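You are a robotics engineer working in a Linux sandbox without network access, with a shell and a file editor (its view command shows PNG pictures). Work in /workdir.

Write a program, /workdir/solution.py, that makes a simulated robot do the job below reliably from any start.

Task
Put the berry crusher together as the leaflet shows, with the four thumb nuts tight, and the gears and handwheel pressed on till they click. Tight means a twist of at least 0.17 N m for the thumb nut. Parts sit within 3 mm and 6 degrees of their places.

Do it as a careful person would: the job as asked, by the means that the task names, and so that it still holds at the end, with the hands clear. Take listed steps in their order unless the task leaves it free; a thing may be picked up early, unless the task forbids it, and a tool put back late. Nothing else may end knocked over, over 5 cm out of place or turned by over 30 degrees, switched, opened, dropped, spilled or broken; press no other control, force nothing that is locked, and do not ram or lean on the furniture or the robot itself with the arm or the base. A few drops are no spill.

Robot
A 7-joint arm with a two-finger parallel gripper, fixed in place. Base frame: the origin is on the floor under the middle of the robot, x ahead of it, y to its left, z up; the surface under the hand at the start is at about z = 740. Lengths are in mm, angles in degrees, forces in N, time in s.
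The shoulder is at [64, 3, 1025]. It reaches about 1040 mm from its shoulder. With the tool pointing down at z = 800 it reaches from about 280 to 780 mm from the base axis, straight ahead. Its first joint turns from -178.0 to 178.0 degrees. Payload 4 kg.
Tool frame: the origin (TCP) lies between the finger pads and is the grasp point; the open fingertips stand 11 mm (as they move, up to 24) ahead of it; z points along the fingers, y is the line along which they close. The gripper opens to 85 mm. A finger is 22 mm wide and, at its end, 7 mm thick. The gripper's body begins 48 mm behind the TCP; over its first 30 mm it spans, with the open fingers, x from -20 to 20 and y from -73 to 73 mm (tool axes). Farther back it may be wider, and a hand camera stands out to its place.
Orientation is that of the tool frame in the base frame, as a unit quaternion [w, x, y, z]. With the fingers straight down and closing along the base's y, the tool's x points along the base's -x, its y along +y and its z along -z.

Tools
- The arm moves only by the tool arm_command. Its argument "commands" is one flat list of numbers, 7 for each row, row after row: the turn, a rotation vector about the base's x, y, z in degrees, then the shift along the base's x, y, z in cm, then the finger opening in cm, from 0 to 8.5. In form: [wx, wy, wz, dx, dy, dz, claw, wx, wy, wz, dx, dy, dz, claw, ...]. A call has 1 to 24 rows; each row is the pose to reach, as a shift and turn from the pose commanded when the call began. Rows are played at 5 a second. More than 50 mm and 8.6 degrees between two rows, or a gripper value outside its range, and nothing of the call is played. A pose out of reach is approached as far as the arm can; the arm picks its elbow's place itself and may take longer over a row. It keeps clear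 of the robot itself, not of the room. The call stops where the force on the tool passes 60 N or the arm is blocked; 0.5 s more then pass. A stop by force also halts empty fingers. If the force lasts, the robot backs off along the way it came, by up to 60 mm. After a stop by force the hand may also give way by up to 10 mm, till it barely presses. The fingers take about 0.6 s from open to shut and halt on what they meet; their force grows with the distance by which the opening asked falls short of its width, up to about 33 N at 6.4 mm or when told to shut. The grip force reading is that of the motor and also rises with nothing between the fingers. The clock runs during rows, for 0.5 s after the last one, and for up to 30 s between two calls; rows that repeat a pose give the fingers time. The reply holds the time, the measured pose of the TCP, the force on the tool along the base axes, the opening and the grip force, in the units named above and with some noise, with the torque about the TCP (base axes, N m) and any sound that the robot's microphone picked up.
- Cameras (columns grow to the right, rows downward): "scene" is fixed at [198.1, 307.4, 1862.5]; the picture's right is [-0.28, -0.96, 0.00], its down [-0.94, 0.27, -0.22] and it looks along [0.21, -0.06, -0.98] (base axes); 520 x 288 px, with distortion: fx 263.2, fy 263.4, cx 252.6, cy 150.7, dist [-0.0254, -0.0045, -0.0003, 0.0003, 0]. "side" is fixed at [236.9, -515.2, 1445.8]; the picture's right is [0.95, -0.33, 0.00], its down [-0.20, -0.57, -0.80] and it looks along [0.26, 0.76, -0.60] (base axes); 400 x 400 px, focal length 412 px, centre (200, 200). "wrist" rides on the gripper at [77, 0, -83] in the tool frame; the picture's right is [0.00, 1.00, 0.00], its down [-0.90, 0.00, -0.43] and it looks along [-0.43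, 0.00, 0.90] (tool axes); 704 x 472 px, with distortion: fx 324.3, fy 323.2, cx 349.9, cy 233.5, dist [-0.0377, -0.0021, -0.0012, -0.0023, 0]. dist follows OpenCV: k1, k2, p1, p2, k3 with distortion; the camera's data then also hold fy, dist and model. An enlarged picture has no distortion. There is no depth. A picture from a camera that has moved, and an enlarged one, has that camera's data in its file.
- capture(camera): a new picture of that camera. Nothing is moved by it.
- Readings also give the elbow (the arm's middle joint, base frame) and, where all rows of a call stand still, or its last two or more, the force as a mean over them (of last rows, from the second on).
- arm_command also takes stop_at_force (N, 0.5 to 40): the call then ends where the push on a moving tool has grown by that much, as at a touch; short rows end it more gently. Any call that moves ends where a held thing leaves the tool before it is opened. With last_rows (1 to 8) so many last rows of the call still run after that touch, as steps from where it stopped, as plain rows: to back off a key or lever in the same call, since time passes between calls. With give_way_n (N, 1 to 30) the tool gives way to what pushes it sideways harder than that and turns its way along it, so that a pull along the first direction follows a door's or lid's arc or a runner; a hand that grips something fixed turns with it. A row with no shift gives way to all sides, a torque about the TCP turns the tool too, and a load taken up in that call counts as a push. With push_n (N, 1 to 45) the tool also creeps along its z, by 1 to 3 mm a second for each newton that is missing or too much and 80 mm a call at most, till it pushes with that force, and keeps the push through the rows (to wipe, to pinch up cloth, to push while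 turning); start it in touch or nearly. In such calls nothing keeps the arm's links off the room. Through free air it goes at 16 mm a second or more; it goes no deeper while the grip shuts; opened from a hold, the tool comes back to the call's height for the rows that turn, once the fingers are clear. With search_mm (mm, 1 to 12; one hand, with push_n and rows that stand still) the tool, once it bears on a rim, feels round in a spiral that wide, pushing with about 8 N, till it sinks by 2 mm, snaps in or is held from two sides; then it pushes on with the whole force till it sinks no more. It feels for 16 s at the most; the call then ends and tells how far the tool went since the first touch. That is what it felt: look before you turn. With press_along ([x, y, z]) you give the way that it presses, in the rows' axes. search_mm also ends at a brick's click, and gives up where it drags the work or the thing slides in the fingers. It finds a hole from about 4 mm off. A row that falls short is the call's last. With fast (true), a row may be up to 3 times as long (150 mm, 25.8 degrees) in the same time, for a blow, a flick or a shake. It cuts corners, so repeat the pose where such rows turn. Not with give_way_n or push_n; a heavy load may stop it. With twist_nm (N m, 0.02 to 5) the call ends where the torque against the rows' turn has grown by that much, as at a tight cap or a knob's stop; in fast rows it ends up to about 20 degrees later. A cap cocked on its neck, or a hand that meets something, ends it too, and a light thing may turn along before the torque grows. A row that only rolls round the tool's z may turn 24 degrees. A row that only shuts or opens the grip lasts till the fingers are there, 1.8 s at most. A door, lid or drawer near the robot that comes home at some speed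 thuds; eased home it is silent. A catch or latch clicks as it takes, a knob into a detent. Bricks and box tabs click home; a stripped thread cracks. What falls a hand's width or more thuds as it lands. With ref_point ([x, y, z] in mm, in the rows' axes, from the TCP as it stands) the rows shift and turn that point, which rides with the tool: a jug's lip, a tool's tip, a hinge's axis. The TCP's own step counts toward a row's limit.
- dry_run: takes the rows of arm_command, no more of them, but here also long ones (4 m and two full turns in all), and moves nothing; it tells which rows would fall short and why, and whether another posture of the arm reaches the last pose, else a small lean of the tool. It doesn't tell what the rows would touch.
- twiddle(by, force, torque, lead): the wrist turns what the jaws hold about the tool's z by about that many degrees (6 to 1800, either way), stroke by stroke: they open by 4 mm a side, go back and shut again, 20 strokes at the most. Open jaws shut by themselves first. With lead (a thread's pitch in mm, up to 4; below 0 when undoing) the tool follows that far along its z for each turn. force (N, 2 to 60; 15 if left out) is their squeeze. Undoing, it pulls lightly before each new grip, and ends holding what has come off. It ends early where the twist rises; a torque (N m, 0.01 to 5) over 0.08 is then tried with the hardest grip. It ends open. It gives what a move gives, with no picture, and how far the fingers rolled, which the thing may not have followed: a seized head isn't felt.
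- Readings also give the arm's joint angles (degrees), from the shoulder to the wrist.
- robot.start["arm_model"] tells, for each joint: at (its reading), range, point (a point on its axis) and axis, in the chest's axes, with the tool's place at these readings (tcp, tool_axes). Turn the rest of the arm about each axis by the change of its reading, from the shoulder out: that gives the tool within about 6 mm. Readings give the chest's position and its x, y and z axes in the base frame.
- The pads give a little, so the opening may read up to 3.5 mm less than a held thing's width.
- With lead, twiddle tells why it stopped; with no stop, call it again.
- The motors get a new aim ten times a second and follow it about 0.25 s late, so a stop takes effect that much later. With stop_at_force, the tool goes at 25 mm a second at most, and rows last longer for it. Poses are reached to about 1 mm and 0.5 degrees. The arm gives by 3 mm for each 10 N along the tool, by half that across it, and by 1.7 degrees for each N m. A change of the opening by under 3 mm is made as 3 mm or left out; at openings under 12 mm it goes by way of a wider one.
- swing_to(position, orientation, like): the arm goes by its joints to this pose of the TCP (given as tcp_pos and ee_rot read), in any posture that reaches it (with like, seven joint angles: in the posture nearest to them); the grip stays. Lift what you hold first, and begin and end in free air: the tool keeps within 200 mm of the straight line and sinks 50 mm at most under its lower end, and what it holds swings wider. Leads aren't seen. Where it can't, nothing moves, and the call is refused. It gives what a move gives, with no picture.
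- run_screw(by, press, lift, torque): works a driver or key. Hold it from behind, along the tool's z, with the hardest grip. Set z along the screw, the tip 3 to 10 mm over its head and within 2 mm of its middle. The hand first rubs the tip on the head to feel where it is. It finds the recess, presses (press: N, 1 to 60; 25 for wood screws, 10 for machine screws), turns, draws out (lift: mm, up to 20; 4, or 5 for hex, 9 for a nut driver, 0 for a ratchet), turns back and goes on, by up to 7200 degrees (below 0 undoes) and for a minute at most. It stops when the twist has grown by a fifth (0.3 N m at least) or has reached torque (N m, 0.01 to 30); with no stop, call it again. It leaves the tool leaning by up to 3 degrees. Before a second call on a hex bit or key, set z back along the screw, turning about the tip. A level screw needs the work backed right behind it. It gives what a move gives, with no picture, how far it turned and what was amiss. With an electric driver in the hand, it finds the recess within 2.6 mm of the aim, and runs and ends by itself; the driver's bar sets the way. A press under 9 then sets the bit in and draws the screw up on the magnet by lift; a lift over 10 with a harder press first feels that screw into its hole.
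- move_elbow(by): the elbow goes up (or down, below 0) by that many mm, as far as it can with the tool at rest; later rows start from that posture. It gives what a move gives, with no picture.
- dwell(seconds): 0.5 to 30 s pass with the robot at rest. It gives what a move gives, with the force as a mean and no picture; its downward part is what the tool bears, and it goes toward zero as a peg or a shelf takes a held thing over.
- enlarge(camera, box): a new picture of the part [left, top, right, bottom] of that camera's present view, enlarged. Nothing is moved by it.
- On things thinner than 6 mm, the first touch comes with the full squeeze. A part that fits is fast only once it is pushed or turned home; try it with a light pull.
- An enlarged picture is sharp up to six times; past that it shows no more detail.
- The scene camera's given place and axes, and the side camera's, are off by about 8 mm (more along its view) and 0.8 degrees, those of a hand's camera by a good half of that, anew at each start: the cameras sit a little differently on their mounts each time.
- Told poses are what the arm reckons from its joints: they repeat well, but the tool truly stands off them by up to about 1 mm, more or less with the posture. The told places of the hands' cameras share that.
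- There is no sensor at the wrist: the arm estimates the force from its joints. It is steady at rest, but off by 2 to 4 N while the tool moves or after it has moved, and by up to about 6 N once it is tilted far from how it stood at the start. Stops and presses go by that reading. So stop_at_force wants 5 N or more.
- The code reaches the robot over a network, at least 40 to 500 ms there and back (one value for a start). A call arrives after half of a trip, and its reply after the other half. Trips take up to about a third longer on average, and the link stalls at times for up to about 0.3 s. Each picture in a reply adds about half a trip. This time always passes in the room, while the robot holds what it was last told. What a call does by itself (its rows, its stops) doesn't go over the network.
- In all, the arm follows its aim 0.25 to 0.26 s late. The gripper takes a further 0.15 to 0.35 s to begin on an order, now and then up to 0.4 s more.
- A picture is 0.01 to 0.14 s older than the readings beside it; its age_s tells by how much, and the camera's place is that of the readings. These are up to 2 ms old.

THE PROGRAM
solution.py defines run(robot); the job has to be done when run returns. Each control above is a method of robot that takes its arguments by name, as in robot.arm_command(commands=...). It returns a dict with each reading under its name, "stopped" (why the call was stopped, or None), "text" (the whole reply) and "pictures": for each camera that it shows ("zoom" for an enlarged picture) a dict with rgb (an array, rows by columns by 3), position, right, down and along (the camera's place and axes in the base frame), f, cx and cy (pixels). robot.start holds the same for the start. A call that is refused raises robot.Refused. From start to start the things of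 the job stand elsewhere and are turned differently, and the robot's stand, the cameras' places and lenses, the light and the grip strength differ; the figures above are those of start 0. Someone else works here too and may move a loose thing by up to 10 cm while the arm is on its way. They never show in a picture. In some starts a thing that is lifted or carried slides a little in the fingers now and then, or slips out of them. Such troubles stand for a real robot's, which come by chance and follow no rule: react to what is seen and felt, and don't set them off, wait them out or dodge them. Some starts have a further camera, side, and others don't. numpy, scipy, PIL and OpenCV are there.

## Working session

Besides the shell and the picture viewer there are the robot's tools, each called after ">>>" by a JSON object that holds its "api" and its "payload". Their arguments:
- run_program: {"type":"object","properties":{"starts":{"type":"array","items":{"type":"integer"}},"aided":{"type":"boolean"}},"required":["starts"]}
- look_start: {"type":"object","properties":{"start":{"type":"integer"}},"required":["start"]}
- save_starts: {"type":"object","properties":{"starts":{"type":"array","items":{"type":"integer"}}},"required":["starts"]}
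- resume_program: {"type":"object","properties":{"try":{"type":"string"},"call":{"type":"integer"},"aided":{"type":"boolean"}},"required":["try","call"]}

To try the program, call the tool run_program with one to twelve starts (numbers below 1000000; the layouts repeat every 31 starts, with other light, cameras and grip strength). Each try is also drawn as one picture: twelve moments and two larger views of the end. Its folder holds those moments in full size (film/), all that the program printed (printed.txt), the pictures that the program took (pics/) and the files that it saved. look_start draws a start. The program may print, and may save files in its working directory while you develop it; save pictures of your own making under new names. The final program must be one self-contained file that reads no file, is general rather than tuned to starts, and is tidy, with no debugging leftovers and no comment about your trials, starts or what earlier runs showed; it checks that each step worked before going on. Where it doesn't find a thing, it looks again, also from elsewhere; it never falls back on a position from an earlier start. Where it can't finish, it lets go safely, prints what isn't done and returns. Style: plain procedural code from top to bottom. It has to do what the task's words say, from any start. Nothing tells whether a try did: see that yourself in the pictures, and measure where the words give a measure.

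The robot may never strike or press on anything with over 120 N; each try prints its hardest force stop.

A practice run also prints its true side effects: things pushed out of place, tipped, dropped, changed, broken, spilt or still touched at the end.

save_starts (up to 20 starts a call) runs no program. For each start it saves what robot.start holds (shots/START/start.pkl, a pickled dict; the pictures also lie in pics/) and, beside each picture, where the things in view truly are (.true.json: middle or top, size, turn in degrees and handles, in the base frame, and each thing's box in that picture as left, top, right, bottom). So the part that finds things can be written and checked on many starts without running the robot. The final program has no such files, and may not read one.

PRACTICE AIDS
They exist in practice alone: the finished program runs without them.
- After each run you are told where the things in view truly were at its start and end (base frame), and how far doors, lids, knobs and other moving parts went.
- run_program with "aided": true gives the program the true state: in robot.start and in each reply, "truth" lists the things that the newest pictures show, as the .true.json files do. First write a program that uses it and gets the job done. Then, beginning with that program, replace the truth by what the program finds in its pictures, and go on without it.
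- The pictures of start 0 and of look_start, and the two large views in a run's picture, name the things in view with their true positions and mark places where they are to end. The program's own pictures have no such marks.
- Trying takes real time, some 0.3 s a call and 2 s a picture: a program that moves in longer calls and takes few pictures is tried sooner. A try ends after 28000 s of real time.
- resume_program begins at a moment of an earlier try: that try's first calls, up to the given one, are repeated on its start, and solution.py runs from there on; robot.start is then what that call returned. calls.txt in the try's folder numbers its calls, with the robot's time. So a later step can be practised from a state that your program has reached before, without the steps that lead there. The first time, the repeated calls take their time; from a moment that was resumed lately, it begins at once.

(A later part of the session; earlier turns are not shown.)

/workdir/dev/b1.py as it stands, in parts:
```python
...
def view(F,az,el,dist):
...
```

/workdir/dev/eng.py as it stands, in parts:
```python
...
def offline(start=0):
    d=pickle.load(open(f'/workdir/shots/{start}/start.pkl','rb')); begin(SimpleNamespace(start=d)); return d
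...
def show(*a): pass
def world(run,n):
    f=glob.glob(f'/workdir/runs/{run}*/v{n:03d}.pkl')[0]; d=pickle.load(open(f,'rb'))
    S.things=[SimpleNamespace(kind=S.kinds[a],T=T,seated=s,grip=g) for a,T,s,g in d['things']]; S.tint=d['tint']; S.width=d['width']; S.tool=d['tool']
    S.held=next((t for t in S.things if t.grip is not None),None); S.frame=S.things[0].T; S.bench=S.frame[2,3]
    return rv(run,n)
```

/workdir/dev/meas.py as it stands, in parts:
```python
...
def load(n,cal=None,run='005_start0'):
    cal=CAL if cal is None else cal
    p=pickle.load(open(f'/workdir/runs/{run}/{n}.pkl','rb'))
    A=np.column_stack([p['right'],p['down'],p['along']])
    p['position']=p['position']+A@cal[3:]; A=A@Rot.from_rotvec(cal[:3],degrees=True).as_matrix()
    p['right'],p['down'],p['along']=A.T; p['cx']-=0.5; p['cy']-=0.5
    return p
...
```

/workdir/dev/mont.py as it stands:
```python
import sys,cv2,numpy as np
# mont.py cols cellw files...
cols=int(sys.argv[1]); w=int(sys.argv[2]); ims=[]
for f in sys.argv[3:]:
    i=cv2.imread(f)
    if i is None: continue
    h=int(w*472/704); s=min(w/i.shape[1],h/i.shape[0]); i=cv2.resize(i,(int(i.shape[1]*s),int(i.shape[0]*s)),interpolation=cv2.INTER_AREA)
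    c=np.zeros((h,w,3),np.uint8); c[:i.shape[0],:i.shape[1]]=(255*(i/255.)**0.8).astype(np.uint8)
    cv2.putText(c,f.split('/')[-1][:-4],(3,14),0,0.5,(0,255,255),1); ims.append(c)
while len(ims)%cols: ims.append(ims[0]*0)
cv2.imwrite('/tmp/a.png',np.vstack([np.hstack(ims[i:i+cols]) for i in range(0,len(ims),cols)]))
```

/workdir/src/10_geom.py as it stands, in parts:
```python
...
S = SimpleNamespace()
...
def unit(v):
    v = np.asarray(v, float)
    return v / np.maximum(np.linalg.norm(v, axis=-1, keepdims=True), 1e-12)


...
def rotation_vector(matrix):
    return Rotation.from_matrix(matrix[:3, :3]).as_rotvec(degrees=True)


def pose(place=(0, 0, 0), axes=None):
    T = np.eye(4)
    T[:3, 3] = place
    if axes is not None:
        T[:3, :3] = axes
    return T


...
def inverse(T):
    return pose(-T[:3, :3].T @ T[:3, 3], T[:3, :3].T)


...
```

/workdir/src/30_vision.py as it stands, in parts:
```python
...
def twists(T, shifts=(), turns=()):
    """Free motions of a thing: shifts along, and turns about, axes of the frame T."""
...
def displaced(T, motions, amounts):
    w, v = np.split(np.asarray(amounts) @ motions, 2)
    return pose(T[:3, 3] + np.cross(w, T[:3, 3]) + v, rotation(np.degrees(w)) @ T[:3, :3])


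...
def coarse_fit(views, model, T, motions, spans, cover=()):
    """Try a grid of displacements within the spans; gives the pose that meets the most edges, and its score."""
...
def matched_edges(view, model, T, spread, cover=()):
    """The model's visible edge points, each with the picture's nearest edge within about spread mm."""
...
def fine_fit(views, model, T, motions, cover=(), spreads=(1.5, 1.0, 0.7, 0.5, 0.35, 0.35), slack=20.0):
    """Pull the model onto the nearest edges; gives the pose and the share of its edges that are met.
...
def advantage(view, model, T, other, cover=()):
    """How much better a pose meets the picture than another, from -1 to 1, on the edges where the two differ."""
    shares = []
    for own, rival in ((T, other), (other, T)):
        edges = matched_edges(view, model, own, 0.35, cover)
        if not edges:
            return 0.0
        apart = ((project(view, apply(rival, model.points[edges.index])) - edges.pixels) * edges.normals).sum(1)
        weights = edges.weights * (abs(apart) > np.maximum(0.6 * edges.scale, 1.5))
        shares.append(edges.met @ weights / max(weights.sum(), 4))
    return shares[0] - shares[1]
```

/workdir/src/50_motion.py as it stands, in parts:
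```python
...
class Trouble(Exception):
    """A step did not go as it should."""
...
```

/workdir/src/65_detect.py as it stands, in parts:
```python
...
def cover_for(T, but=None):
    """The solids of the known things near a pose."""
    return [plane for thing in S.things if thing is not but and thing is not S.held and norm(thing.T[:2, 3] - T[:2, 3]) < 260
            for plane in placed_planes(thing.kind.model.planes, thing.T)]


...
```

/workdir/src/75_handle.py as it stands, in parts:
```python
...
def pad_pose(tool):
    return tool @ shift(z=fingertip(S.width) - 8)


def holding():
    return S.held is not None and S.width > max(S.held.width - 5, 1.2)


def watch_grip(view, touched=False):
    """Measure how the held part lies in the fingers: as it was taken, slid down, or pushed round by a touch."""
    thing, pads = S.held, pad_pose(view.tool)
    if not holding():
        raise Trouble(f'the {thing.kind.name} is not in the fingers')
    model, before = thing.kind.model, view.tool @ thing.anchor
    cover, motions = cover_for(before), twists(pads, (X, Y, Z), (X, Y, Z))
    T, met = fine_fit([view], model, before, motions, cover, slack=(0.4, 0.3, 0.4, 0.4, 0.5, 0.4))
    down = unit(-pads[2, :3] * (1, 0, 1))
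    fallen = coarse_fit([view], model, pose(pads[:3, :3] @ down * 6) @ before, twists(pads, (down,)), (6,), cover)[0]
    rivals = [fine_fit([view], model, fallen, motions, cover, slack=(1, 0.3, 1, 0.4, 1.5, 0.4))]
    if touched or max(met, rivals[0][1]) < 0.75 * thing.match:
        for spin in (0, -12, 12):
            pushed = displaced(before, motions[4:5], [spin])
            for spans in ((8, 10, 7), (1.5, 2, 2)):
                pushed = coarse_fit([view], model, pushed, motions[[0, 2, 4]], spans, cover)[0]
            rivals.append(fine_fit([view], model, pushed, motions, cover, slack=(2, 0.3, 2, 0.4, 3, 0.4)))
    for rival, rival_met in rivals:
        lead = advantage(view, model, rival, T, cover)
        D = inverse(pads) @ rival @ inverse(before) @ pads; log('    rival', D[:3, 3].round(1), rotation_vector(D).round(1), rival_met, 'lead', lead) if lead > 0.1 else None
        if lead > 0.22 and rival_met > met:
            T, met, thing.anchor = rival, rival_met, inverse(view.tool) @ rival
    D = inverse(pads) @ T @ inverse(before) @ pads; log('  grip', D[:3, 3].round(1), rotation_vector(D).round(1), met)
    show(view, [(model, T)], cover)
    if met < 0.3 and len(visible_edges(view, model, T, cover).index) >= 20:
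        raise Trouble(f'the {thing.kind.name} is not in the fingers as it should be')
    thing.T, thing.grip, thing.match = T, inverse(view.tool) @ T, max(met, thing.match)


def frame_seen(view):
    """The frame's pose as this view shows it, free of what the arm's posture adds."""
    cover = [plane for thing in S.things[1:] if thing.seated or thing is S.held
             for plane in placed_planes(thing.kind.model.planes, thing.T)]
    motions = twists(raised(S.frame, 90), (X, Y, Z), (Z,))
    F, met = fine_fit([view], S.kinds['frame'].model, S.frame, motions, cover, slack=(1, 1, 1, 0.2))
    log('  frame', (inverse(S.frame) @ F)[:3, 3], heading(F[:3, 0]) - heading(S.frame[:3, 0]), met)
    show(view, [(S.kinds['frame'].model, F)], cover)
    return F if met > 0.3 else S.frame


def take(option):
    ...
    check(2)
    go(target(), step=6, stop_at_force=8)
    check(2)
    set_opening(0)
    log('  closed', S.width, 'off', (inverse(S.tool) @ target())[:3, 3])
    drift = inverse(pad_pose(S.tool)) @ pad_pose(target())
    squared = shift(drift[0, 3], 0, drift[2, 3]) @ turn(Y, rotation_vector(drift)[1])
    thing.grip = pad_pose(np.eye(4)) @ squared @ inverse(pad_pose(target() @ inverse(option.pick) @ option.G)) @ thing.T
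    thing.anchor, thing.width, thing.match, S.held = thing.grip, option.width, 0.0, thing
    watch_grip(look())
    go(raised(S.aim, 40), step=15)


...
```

View /tmp/a.png

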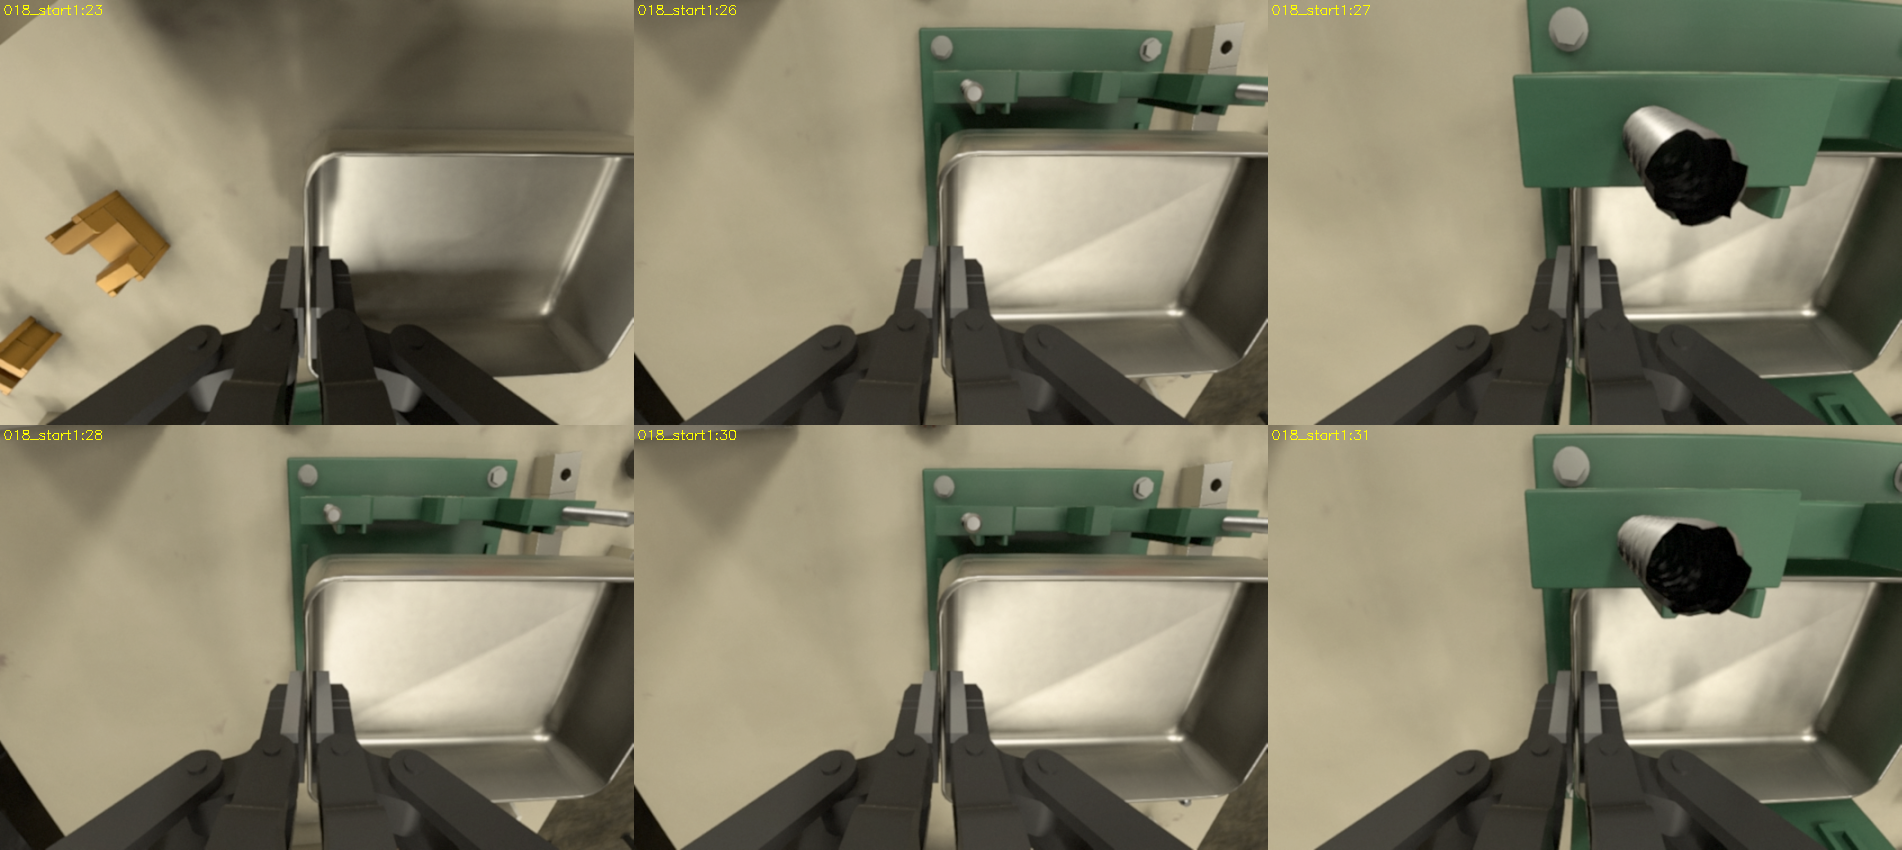

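```bash
cd /workdir
python3 - <<'E'
import re
p='/workdir/src/75_handle.py'; s=open(p).read()
a=s.index('def watch_grip'); b=s.index('def frame_seen')
s=s[:a]+'''def moved_poses(view, model, before, cover, touched):
    """Fits of a held part that may have slid down in the fingers, or been pushed round by a touch."""
    pads = pad_pose(view.tool)
    motions = twists(pads, (X, Y, Z), (X, Y, Z))
    down = unit(-pads[2, :3] * (1, 0, 1))
    fallen = coarse_fit([view], model, pose(pads[:3, :3] @ down * 6) @ before, twists(pads, (down,)), (6,), cover)[0]
    yield fine_fit([view], model, fallen, motions, cover, slack=(1, 0.3, 1, 0.4, 1.5, 0.4))
    for spin in (0, -12, 12) if touched else ():
        pushed = displaced(before, motions[4:5], [spin])
        for spans in ((8, 10, 7), (1.5, 2, 2)):
            pushed = coarse_fit([view], model, pushed, motions[[0, 2, 4]], spans, cover)[0]
        yield fine_fit([view], model, pushed, motions, cover, slack=(2, 0.3, 2, 0.4, 3, 0.4))


def watch_grip(view, touched=False):
    """Measure how the held part lies in the fingers. Only edges that showed before can tell that it has moved."""
    thing, pads = S.held, pad_pose(view.tool)
    if not holding():
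        raise Trouble(f'the {thing.kind.name} is not in the fingers')
    model, before = thing.kind.model, view.tool @ thing.anchor
    cover, motions = cover_for(before), twists(pads, (X, Y, Z), (X, Y, Z))
    T, met = fine_fit([view], model, before, motions, cover, slack=(0.4, 0.3, 0.4, 0.4, 0.5, 0.4))
    if thing.shown:
        known = SimpleNamespace(**{**vars(model), 'weights': model.weights * np.mean(thing.shown, 0) ** 2})
        best, met = fine_fit([view], known, before, motions, cover, (0.5, 0.35), slack=(0.4, 0.3, 0.4, 0.4, 0.5, 0.4))
        for rival, rival_met in moved_poses(view, known, before, cover, touched or met < 0.5):
            lead = advantage(view, known, rival, best, cover)
            D = inverse(pads) @ rival @ inverse(before) @ pads; log('    rival', D[:3, 3].round(1), rotation_vector(D).round(1), rival_met, 'vs', met, 'lead', lead) if lead > 0.1 else None
            if lead > 0.35 and rival_met > met + 0.05:
                T, best, met, thing.anchor = rival, rival, rival_met, inverse(view.tool) @ rival
    D = inverse(pads) @ T @ inverse(before) @ pads; log('  grip', D[:3, 3].round(1), rotation_vector(D).round(1), met)
    show(view, [(model, T)], cover)
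    edges = matched_edges(view, model, T, 0.35, cover)
    if edges and len(edges.index) >= 20:
        if met < 0.3:
            raise Trouble(f'the {thing.kind.name} is not in the fingers as it should be')
        thing.shown.append(np.mean(thing.shown, 0) if thing.shown else np.zeros(len(model.points)))
        thing.shown[-1][edges.index] = edges.met
    thing.T, thing.grip = T, inverse(view.tool) @ T


'''+s[b:]
s=s.replace("thing.anchor, thing.width, thing.match, S.held = thing.grip, option.width, 0.0, thing","thing.anchor, thing.width, thing.shown, S.held = thing.grip, option.width, [], thing")
open(p,'w').write(s)
E
cat > dev/r2.py <<'E'
# replay watch_grip over logged held sequences
exec(open('/workdir/dev/eng.py').read())
offline(0)
import os
L=[]
def log(*a): L.append(' '.join(str(np.round(x,2)) if not isinstance(x,str) else x for x in a))
for run in sys.argv[1:]:
    prev=None
    for f in sorted(glob.glob(f'/workdir/runs/{run}/v*.pkl')):
        n=int(f[-7:-4]); d=pickle.load(open(f,'rb'))
        if not any(t[3] is not None for t in d['things']): prev=None; continue
        v=world(run,n); h=S.held
        if prev is None or prev.kind is not h.kind: h.anchor=h.grip; h.shown=[]; first=n
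        else: h.anchor,h.shown=prev.anchor,prev.shown
        h.width=S.width; L.clear(); a0=h.anchor
        try: watch_grip(v,touched=True)
        except Trouble as t: L.append(str(t))
        if len(L)>1 or float(L[-1].split()[-1])<0.7 and n>first: print(run,n,f'(+{n-first})',h.kind.name,'MOVED' if h.anchor is not a0 else '',' |'.join(L[-3:]),flush=True)
        prev=h
E
ls runs | tail -30; (python3 dev/r2.py 018_start0 018_start1 018_start7 > /tmp/o1 2>&1 &  python3 dev/r2.py 018_start9 > /tmp/o2 2>&1; wait); cat /tmp/o1 /tmp/o2 | cut -c1-260
```

```text
007_start12
007_start2
007_start3
007_start4
007_start5
007_start6
007_start7
007_start8
007_start9
008_start0
009_start0
010_start0
011_start0
012_start1
012_start2
012_start3
012_start4
012_start7
012_start9
013_start2
014_start2
015_start2
016_start2
017_start2
018_start0
018_start1
018_start3
018_start5
018_start7
018_start9
018_start0 27 (+4) pan      rival [-1.6  0.3  0.2] [ 0.  -3.2  0.1] 0.73 vs 0.7 lead 0.13 |    rival [ 1.5  0.3 -1.9] [0.2 2.3 0.2] 0.76 vs 0.7 lead 0.18 |  grip [-0.1  0.3 -0.1] [ 0.  -0.   0.1] 0.7
018_start0 48 (+1) bearing MOVED     rival [-0.3 -0.   3.3] [ 0.  0. -0.] 0.71 vs 0.43 lead 0.51 |  grip [-0.3 -0.   3.3] [ 0.  0. -0.] 0.71
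018_start0 51 (+4) bearing      rival [ 3.2  0.3 -3.5] [-0.   2.2  0.4] 0.88 vs 0.83 lead 0.11 |  grip [ 0.   0.3 -0.2] [-0.1 -0.1  0.2] 0.83
018_start1 24 (+1) pan MOVED     rival [0.2 0.1 0.8] [ 0.  -0.1 -0.1] 0.9 vs 0.76 lead 0.58 |  grip [0.2 0.1 0.8] [ 0.  -0.1 -0.1] 0.9
018_start1 27 (+4) pan    grip [-0.2 -0.2 -0.1] [-0.1  0.1 -0. ] 0.69
018_start1 29 (+6) pan MOVED     rival [-0.4  0.  -0.4] [-0.1 -0.   0. ] 0.96 vs 0.83 lead 0.43 |  grip [-0.4  0.  -0.4] [-0.1 -0.   0. ] 0.96
018_start1 31 (+8) pan      rival [ 0.3 -0.1 -1.9] [-0.1  2.2 -0. ] 0.95 vs 0.92 lead 0.44 |  grip [-0.1 -0.  -0. ] [-0.   0.  -0.1] 0.92
018_start7 69 (+1) blue roller      rival [ 0.   0.1 -0.5] [-0.  -1.  -0.3] 0.87 vs 0.8 lead 0.18 |  grip [ 0.  -0.1 -0.1] [-0.  -0.5 -0.1] 0.8
018_start7 72 (+4) blue roller    grip [-0.1 -0.2 -0.2] [-0.  -0.7 -0.3] 0.61
018_start7 76 (+8) blue roller      rival [-0.  -0.1 -0.4] [ 0.  -0.8 -0.2] 0.8 vs 0.79 lead 0.13 |    rival [-0.  -0.1 -0.4] [ 0.  -0.8 -0.2] 0.8 vs 0.79 lead 0.13 |  grip [-0.1 -0.1 -0.3] [ 0.  -0.8 -0.2] 0.79
018_start7 83 (+15) blue roller      rival [-0.4  0.1 -0.4] [ 0.  -0.8 -0.2] 0.93 vs 0.88 lead 0.11 |  grip [-0.3 -0.  -0.1] [-0.  -0.6 -0.1] 0.88
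018_start7 88 (+20) blue roller MOVED     rival [-0.5 -0.2 -0.5] [ 0.  -1.1 -0.3] 0.79 vs 0.57 lead 0.51 |  grip [-0.5 -0.2 -0.5] [ 0.  -1.1 -0.3] 0.79
018_start7 89 (+21) blue roller      rival [0.1 0.3 0.9] [ 0.  -0.1  0.1] 0.92 vs 0.83 lead 0.27 |    rival [0.1 0.4 0.9] [ 0.  -0.2  0.1] 0.92 vs 0.83 lead 0.25 |  grip [0.2 0.3 0.1] [ 0.  -0.4  0.2] 0.83
018_start7 92 (+24) blue roller    grip [ 0.4 -0.1  0.1] [-0.  -0.7  0. ] 0.52
018_start7 96 (+28) blue roller MOVED     rival [0.1 0.1 2.2] [-0.  -0.2  0.1] 0.88 vs 0.61 lead 0.29 |    rival [0.4 0.2 0.5] [ 0.  -0.7 -0.1] 0.93 vs 0.61 lead 0.8 |  grip [0.4 0.2 0.5] [ 0.  -0.7 -0.1] 0.93
018_start7 103 (+35) blue roller      rival [-0.4  0.1 -0.6] [ 0.  -0.2  0.1] 0.94 vs 0.86 lead 0.34 |    rival [-0.4  0.1 -0.6] [ 0.  -0.2  0.1] 0.94 vs 0.86 lead 0.34 |  grip [-0.5  0.1 -0.3] [ 0.  -0.3  0.1] 0.86
018_start7 107 (+39) blue roller      rival [-0.1 -0.2 -0.7] [-0.  -0.1  0. ] 0.93 vs 0.9 lead 0.22 |    rival [-0.2 -0.1 -0.3] [-0.  -0.3 -0. ] 0.94 vs 0.9 lead 0.22 |  grip [-0.2  0.3  0.1] [ 0.   0.  -0.3] 0.9
018_start9 30 (+3) pan MOVED     rival [-1.1  0.2  0.7] [ 0.2 -0.5 -0. ] 0.92 vs 0.61 lead 0.73 |  grip [-1.1  0.2  0.7] [ 0.2 -0.5 -0. ] 0.92
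018_start9 91 (+1) guard MOVED     rival [3.8 0.2 3. ] [ 0.  -6.3 -0.2] 0.91 vs 0.84 lead 0.37 |  grip [3.8 0.2 3. ] [ 0.  -6.3 -0.2] 0.91
018_start9 94 (+4) guard MOVED     rival [-0.8 -0.  -0.2] [ 0.   1.1 -0.2] 0.95 vs 0.56 lead 1.0 |  grip [-0.8 -0.  -0.2] [ 0.   1.1 -0.2] 0.95
018_start9 100 (+1) guard      rival [5.2 0.2 1.3] [ 0.  -5.4 -0.2] 0.93 vs 0.89 lead 0.49 |    rival [ 0.5  0.1 -3. ] [ 0.   2.3 -0.2] 0.88 vs 0.89 lead 0.16 |  grip [-0.1  0.1 -0.1] [ 0.  -0.2 -0.2] 0.89
018_start9 103 (+4) guard      rival [0.9 0.2 7.4] [ 0.  -8.7 -0.3] 0.77 vs 0.9 lead 0.27 |  grip [ 0.   0.2 -0. ] [ 0.  -0.1 -0.2] 0.9
018_start9 136 (+1) nut      rival [-0.6 -0.3  0.5] [-0.   2.9  0. ] 0.95 vs 0.96 lead 0.15 |    rival [-0.6 -0.3  0.6] [-0.   2.9  0. ] 0.95 vs 0.96 lead 0.15 |  grip [-0.3 -0.3  0.3] [0.1 0.  0. ] 0.96
018_start9 154 (+1) nut      rival [-0.6 -0.2  0.4] [ 0.1  2.6 -0. ] 0.94 vs 0.93 lead 0.16 |    rival [-0.4 -0.2  0.1] [ 0.1  3.  -0. ] 0.94 vs 0.93 lead 0.17 |  grip [-0.4 -0.2  0.1] [0.1 0.8 0. ] 0.93
018_start9 155 (+2) nut      rival [-0.9 -0.1  0.1] [ 0.1  2.4 -0. ] 0.98 vs 0.88 lead 0.11 |    rival [-0.8 -0.1 -0. ] [ 0.1  2.8 -0. ] 0.98 vs 0.88 lead 0.12 |  grip [-0.7 -0.1 -0.1] [ 0.1  0.8 -0. ] 0.88
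018_start9 157 (+4) nut MOVED     rival [-1.5 -0.2  1.1] [ 0.   2.4 -0. ] 0.85 vs 0.76 lead 0.27 |    rival [-1.5 -0.2  1. ] [-0.   2.7  0. ] 0.85 vs 0.76 lead 0.41 |  grip [-1.5 -0.2  1. ] [-0.   2.7  0. ] 0.85
018_start9 176 (+5) red gear    grip [ 0.4 -0.4  0.2] [ 0.1 -0.  -0. ] 0.61
```

```bash
cd /workdir && sed -i 's/    return shares\[0\] - shares\[1\]/    S.shares = shares; return shares[0] - shares[1]/' src/30_vision.py && sed -i "s/'lead', lead) if lead > 0.1/'lead', lead, np.array(S.shares)) if lead > 0.25/" src/75_handle.py && sed -i "s/if len(L)>1 or float(L\[-1\].split()\[-1\])<0.7 and n>first/if len(L)>1 or float(L[-1].split()[-1])<0.6 and n>first/" dev/r2.py && (python3 dev/r2.py 018_start0 018_start1 018_start9 012_start1 012_start3 > /tmp/o1 2>&1 &  python3 dev/r2.py 018_start5 012_start9 012_start4 012_start7 > /tmp/o2 2>&1; wait); cat /tmp/o1 /tmp/o2 | sed 's/  */ /g' | cut -c1-250
```

```text
018_start0 48 (+1) bearing MOVED rival [-0.3 -0. 3.3] [ 0. 0. -0.] 0.71 vs 0.43 lead 0.51 [0.69 0.19] | grip [-0.3 -0. 3.3] [ 0. 0. -0.] 0.71
018_start1 24 (+1) pan MOVED rival [0.2 0.1 0.8] [ 0. -0.1 -0.1] 0.9 vs 0.76 lead 0.58 [0.91 0.33] | grip [0.2 0.1 0.8] [ 0. -0.1 -0.1] 0.9
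018_start1 29 (+6) pan MOVED rival [-0.4 0. -0.4] [-0.1 -0. 0. ] 0.96 vs 0.83 lead 0.43 [0.78 0.35] | grip [-0.4 0. -0.4] [-0.1 -0. 0. ] 0.96
018_start1 31 (+8) pan rival [ 0.3 -0.1 -1.9] [-0.1 2.2 -0. ] 0.95 vs 0.92 lead 0.44 [0.69 0.25] | grip [-0.1 -0. -0. ] [-0. 0. -0.1] 0.92
018_start9 30 (+3) pan MOVED rival [-1.1 0.2 0.7] [ 0.2 -0.5 -0. ] 0.92 vs 0.61 lead 0.73 [0.92 0.19] | grip [-1.1 0.2 0.7] [ 0.2 -0.5 -0. ] 0.92
018_start9 91 (+1) guard MOVED rival [3.8 0.2 3. ] [ 0. -6.3 -0.2] 0.91 vs 0.84 lead 0.37 [0.87 0.5 ] | grip [3.8 0.2 3. ] [ 0. -6.3 -0.2] 0.91
018_start9 94 (+4) guard MOVED rival [-0.8 -0. -0.2] [ 0. 1.1 -0.2] 0.95 vs 0.56 lead 1.0 [1. 0.] | grip [-0.8 -0. -0.2] [ 0. 1.1 -0.2] 0.95
018_start9 100 (+1) guard rival [5.2 0.2 1.3] [ 0. -5.4 -0.2] 0.93 vs 0.89 lead 0.49 [0.95 0.46] | grip [-0.1 0.1 -0.1] [ 0. -0.2 -0.2] 0.89
018_start9 103 (+4) guard rival [0.9 0.2 7.4] [ 0. -8.7 -0.3] 0.77 vs 0.9 lead 0.27 [0.68 0.42] | grip [ 0. 0.2 -0. ] [ 0. -0.1 -0.2] 0.9
018_start9 157 (+4) nut MOVED rival [-1.5 -0.2 1.1] [ 0. 2.4 -0. ] 0.85 vs 0.76 lead 0.27 [0.76 0.49] | rival [-1.5 -0.2 1. ] [-0. 2.7 0. ] 0.85 vs 0.76 lead 0.41 [0.8 0.39] | grip [-1.5 -0.2 1. ] [-0. 2.7 0. ] 0.85
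012_start1 34 (+3) bearing MOVED rival [ 0.3 -0.1 2.7] [-0.2 0.1 -0.1] 0.88 vs 0.49 lead 0.7 [0.91 0.22] | grip [ 0.3 -0.1 2.7] [-0.2 0.1 -0.1] 0.88
012_start1 81 (+3) blue roller rival [-0.4 0.2 0.9] [-0. 12.9 -0.2] 0.54 vs 0.25 lead 0.29 [0.55 0.26] | grip [-0.5 -0.2 0.2] [-0. -0.5 -0.2] 0.25 |the blue roller is not in the fingers as it should be
012_start1 87 (+1) red roller MOVED rival [0.9 0. 5. ] [-0. -0.3 -0.1] 0.77 vs 0.4 lead 0.33 [0.68 0.34] | rival [1.1 0.1 6.3] [-0.1 0.5 -0.1] 0.81 vs 0.4 lead 0.37 [0.71 0.35] | grip [1.1 0.1 6.3] [-0.1 0.5 -0.1] 0.81
012_start1 89 (+3) red roller MOVED rival [-0.1 0.1 0.8] [ 0.1 -1.4 0.3] 0.77 vs 0.53 lead 0.4 [0.8 0.41] | rival [-0.1 0.2 0. ] [ 0. -2.1 0.3] 0.84 vs 0.77 lead 0.8 [0.94 0.13] | grip [-0.1 0.2 0. ] [ 0. -2.1 0.3] 0.84
012_start1 95 (+1) guard MOVED rival [-0.3 0.2 3.5] [0. 0.7 0.1] 0.94 vs 0.73 lead 1.0 [1. 0.] | grip [-0.3 0.2 3.5] [0. 0.7 0.1] 0.94
012_start1 97 (+3) guard MOVED rival [ 0.1 0.2 -0.8] [ 0. -0.8 0.4] 0.94 vs 0.79 lead 1.0 [1. 0.] | grip [ 0.1 0.2 -0.8] [ 0. -0.8 0.4] 0.94
012_start1 103 (+1) guard MOVED rival [ 0.2 -0.4 3.7] [0. 0.5 0. ] 0.98 vs 0.71 lead 0.98 [0.98 0. ] | grip [ 0.2 -0.4 3.7] [0. 0.5 0. ] 0.98
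012_start1 105 (+3) guard rival [-1.5 0.2 8.7] [-0.2 -7.5 -0. ] 0.84 vs 0.99 lead 0.99 [0.99 0. ] | rival [-1.5 0.2 8.7] [-0.2 -7.6 -0. ] 0.84 vs 0.99 lead 0.94 [0.94 0. ] | grip [0.2 0.5 0. ] [-0.1 -0.1 -0. ] 0.99
012_start1 111 (+1) bar MOVED rival [-0.6 0. 6. ] [-0. 0.4 0.1] 0.95 vs 0.43 lead 0.77 [0.97 0.19] | grip [-0.6 0. 6. ] [-0. 0.4 0.1] 0.95
012_start1 113 (+3) bar MOVED rival [-0.2 0.2 0.1] [0. 1.8 0. ] 0.94 vs 0.81 lead 0.51 [0.94 0.43] | grip [-0.2 0.2 0.1] [0. 1.8 0. ] 0.94
012_start3 24 (+1) pan MOVED rival [0.1 0.2 6.4] [-0.5 -0.7 0.3] 0.96 vs 0.4 lead 0.45 [0.94 0.49] | grip [0.1 0.2 6.4] [-0.5 -0.7 0.3] 0.96
012_start3 25 (+2) pan MOVED rival [-0.1 -0.1 -1. ] [-0.2 -0.2 -0. ] 0.98 vs 0.86 lead 0.42 [0.95 0.53] | grip [-0.1 -0.1 -1. ] [-0.2 -0.2 -0. ] 0.98
012_start3 32 (+1) bearing MOVED rival [0. 0.1 2.9] [0. 0.1 0.1] 0.83 vs 0.46 lead 0.65 [0.8 0.15] | grip [0. 0.1 2.9] [0. 0.1 0.1] 0.83
012_start3 81 (+2) guard MOVED rival [2.8 0.1 1.6] [ 0.1 -3.5 0.2] 0.83 vs 0.73 lead 0.66 [1. 0.34] | grip [2.8 0.1 1.6] [ 0.1 -3.5 0.2] 0.83
012_start3 88 (+1) guard MOVED rival [-0. 0.1 2.2] [0.2 1. 0.4] 0.91 vs 0.73 lead 0.94 [0.94 0. ] | grip [-0. 0.1 2.2] [0.2 1. 0.4] 0.91
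012_start3 90 (+3) guard MOVED rival [ 2.5 -0.2 -3.4] [ 0.2 -0.9 -0.4] 0.86 vs 0.78 lead 0.45 [0.75 0.31] | rival [ 0.7 -0.4 0.7] [ 0.1 -3.7 -0.5] 0.87 vs 0.86 lead 0.34 [0.89 0.55] | grip [ 2.5 -0.2 -3.4] [ 0.2 -0.9 -0.4] 0.86
012_start3 104 (+1) bar MOVED rival [-0.5 0.4 0.2] [ 0.2 -0. 0. ] 0.93 vs 0.83 lead 0.36 [0.36 0. ] | grip [-0.5 0.4 0.2] [ 0.2 -0. 0. ] 0.93
018_start5 78 (+1) red roller rival [-0. 0.6 -0.2] [ 0. -0.9 0.1] 0.79 vs 0.64 lead 0.28 [0.57 0.28] | rival [-0. 0.6 -0.2] [ 0. -0.9 0.1] 0.8 vs 0.64 lead 0.29 [0.57 0.28] | grip [-0. 0.5 -0.1] [-0. -0.6 0. ] 0.64
018_start5 79 (+2) red roller rival [-0.1 0.6 -0.1] [ 0. -0.8 0.1] 0.84 vs 0.71 lead 0.33 [0.78 0.45] | rival [-0.1 0.6 -0.1] [ 0. -0.8 0.1] 0.84 vs 0.71 lead 0.33 [0.78 0.45] | grip [-0.1 0.6 0.2] [ 0. -0.4 0.1] 0.71
018_start5 97 (+2) guard rival [3.3 0.1 4.1] [-0. -6.8 0.4] 0.84 vs 0.91 lead 0.3 [0.42 0.12] | grip [ 0.1 0.1 -0. ] [0. 0.1 0.4] 0.91
018_start5 119 (+6) bar MOVED rival [ 0.3 0.4 -0.7] [0. 0.7 0.1] 0.9 vs 0.82 lead 0.67 [0.67 0. ] | grip [ 0.3 0.4 -0.7] [0. 0.7 0.1] 0.9
018_start5 158 (+1) nut rival [-1.3 0. 0.9] [-0.1 2.4 0. ] 0.95 vs 0.92 lead 0.29 [0.83 0.54] | rival [-1.1 0. 0.7] [-0.1 2.8 0. ] 0.95 vs 0.92 lead 0.3 [0.84 0.54] | grip [-0.7 0.1 0.2] [ 0.1 0.8 -0. ] 0.92
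018_start5 159 (+2) nut rival [-1.1 0.1 0.4] [ 0. 2.5 -0. ] 0.98 vs 0.93 lead 0.27 [0.68 0.41] | rival [-1.3 0.1 0.6] [ 0. 2.1 -0. ] 0.98 vs 0.93 lead 0.25 [0.37 0.12] | grip [-0.9 0.1 -0. ] [ 0.1 0.8 -0. ] 0.93
018_start5 161 (+4) nut MOVED rival [-1.1 -0.1 0.6] [ 0.1 2.7 -0. ] 0.9 vs 0.77 lead 0.44 [0.94 0.49] | grip [-1.1 -0.1 0.6] [ 0.1 2.7 -0. ] 0.9
012_start9 74 (+3) red roller MOVED rival [ 1.8 -0. 6.1] [-0. -1. -0.1] 0.63 vs 0.28 lead 0.3 [0.57 0.27] | rival [ 0.3 -0.1 0.8] [ 0. -5.6 0. ] 0.84 vs 0.28 lead 0.65 [0.82 0.17] | grip [ 0.3 -0.1 0.8] [ 0. -5.6 0. ] 0.84
012_start9 80 (+1) guard rival [3.8 0.2 5.6] [ 0. -8.6 -0.4] 0.88 vs 0.83 lead 0.68 [1. 0.32] | grip [-0.2 0.2 -0.1] [ 0.1 0. -0.4] 0.83
012_start9 89 (+2) guard MOVED rival [ 0.1 -0.1 1.3] [-0.4 0.8 -0.1] 0.86 vs 0.81 lead 0.29 [0.29 0. ] | rival [-0.2 -0.2 0.1] [-0.1 -1. -0.1] 0.89 vs 0.81 lead 0.75 [0.75 0. ] | grip [-0.2 -0.2 0.1] [-0.1 -1. -0.1] 0.89
012_start9 90 (+3) guard MOVED rival [ 1.4 -0. -1.5] [ -0. -11.2 0.1] 0.98 vs 0.81 lead 0.66 [1. 0.33] | grip [ 1.4 -0. -1.5] [ -0. -11.2 0.1] 0.98
012_start9 98 (+3) bar MOVED rival [-0.1 -0. 0.1] [-0. -1.9 0.1] 0.96 vs 0.75 lead 0.7 [1. 0.3] | grip [-0.1 -0. 0.1] [-0. -1.9 0.1] 0.96
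012_start9 106 (+3) bar MOVED rival [ 0.2 -0.1 -0.9] [-0. -1.3 -0.1] 0.95 vs 0.72 lead 0.64 [1. 0.36] | grip [ 0.2 -0.1 -0.9] [-0. -1.3 -0.1] 0.95
012_start4 64 (+1) blue roller MOVED rival [0.3 0.2 0.6] [ 0. -0.8 0.1] 0.84 vs 0.71 lead 0.6 [0.9 0.31] | grip [0.3 0.2 0.6] [ 0. -0.8 0.1] 0.84
012_start4 72 (+1) red roller MOVED rival [ 1. -0.2 1.1] [-0. -0.3 -0.2] 0.64 vs 0.42 lead 0.31 [0.61 0.3 ] | rival [ 1. -0.3 0.5] [ 0. -0.6 -0.1] 0.73 vs 0.42 lead 0.51 [0.74 0.23] | grip [ 1. -0.3 0.5] [ 0. -0.6 -0.1] 0.73
012_start4 88 (+1) guard MOVED rival [-0.6 0.9 10.9] [-0.1 1.2 0.9] 0.56 vs 0.19 lead 0.36 [0.53 0.17] | grip [-0.6 0.9 10.9] [-0.1 1.2 0.9] 0.56
012_start4 89 (+2) guard MOVED rival [-0.1 -0.4 8.5] [ 0.1 0.4 -0.8] 0.74 vs 0.15 lead 0.64 [0.78 0.13] | grip [-0.1 -0.4 8.5] [ 0.1 0.4 -0.8] 0.74
012_start4 90 (+3) guard MOVED rival [ 0.9 -0.3 -14.5] [ 0. -5.9 -0.1] 0.99 vs 0.74 lead 1.0 [1. 0.] | grip [ 0.9 -0.3 -14.5] [ 0. -5.9 -0.1] 0.99
012_start4 104 (+1) bar MOVED rival [-0.8 -0.2 0.6] [ 0. 0. -0.1] 0.91 vs 0.85 lead 0.41 [0.7 0.3] | grip [-0.8 -0.2 0.6] [ 0. 0. -0.1] 0.91
012_start4 106 (+3) bar MOVED rival [ 0.9 0.3 -0.3] [ 0. -0. 0.1] 0.95 vs 0.7 lead 0.98 [1. 0.02] | grip [ 0.9 0.3 -0.3] [ 0. -0. 0.1] 0.95
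012_start7 66 (+3) blue roller MOVED rival [-0. 0.1 1.8] [ 0. -1. 0.1] 0.79 vs 0.49 lead 0.7 [0.89 0.19] | grip [-0. 0.1 1.8] [ 0. -1. 0.1] 0.79
012_start7 80 (+1) guard MOVED rival [ 7.4 0.1 -0.3] [ 0. -4.9 -0.1] 1.0 vs 0.93 lead 0.28 [1. 0.72] | rival [ 7.4 0.1 -0.3] [ 0. -4.9 -0.1] 1.0 vs 0.93 lead 0.28 [1. 0.72] | grip [ 0.4 0.2 -1.7] [ 0. 0.9 -0.2] 0.93
012_start7 88 (+1) guard MOVED rival [4.2 0.1 3.6] [-0. -6.2 0.1] 0.93 vs 0.9 lead 0.37 [1. 0.63] | rival [4.2 0.1 3.6] [-0. -6.2 0.1] 0.93 vs 0.9 lead 0.37 [1. 0.63] | grip [ 0.3 0. -0.8] [-0. 1.1 0.1] 0.9
012_start7 89 (+2) guard rival [ 4.2 -0. 3.7] [-0. -7.4 0.3] 0.92 vs 0.91 lead 0.43 [0.84 0.41] | rival [ 4.2 -0. 3.7] [-0. -7.4 0.3] 0.92 vs 0.91 lead 0.43 [0.84 0.41] | grip [ 0.3 -0.1 -0. ] [-0. 0.2 0.1] 0.91
012_start7 90 (+3) guard MOVED rival [ 0.4 -0. 3.6] [ 0. -0.1 0. ] 0.92 vs 0.83 lead 0.43 [0.83 0.4 ] | grip [ 0.4 -0. 3.6] [ 0. -0.1 0. ] 0.92
```

```bash
cd /workdir && python3 dev/mont.py 3 640 runs/018_start9/s090.jpg runs/018_start9/s091.jpg runs/018_start9/s094.jpg runs/018_start9/s095.jpg runs/018_start9/s103.jpg runs/018_start9/s104.jpg
```

```text
(no output)
```

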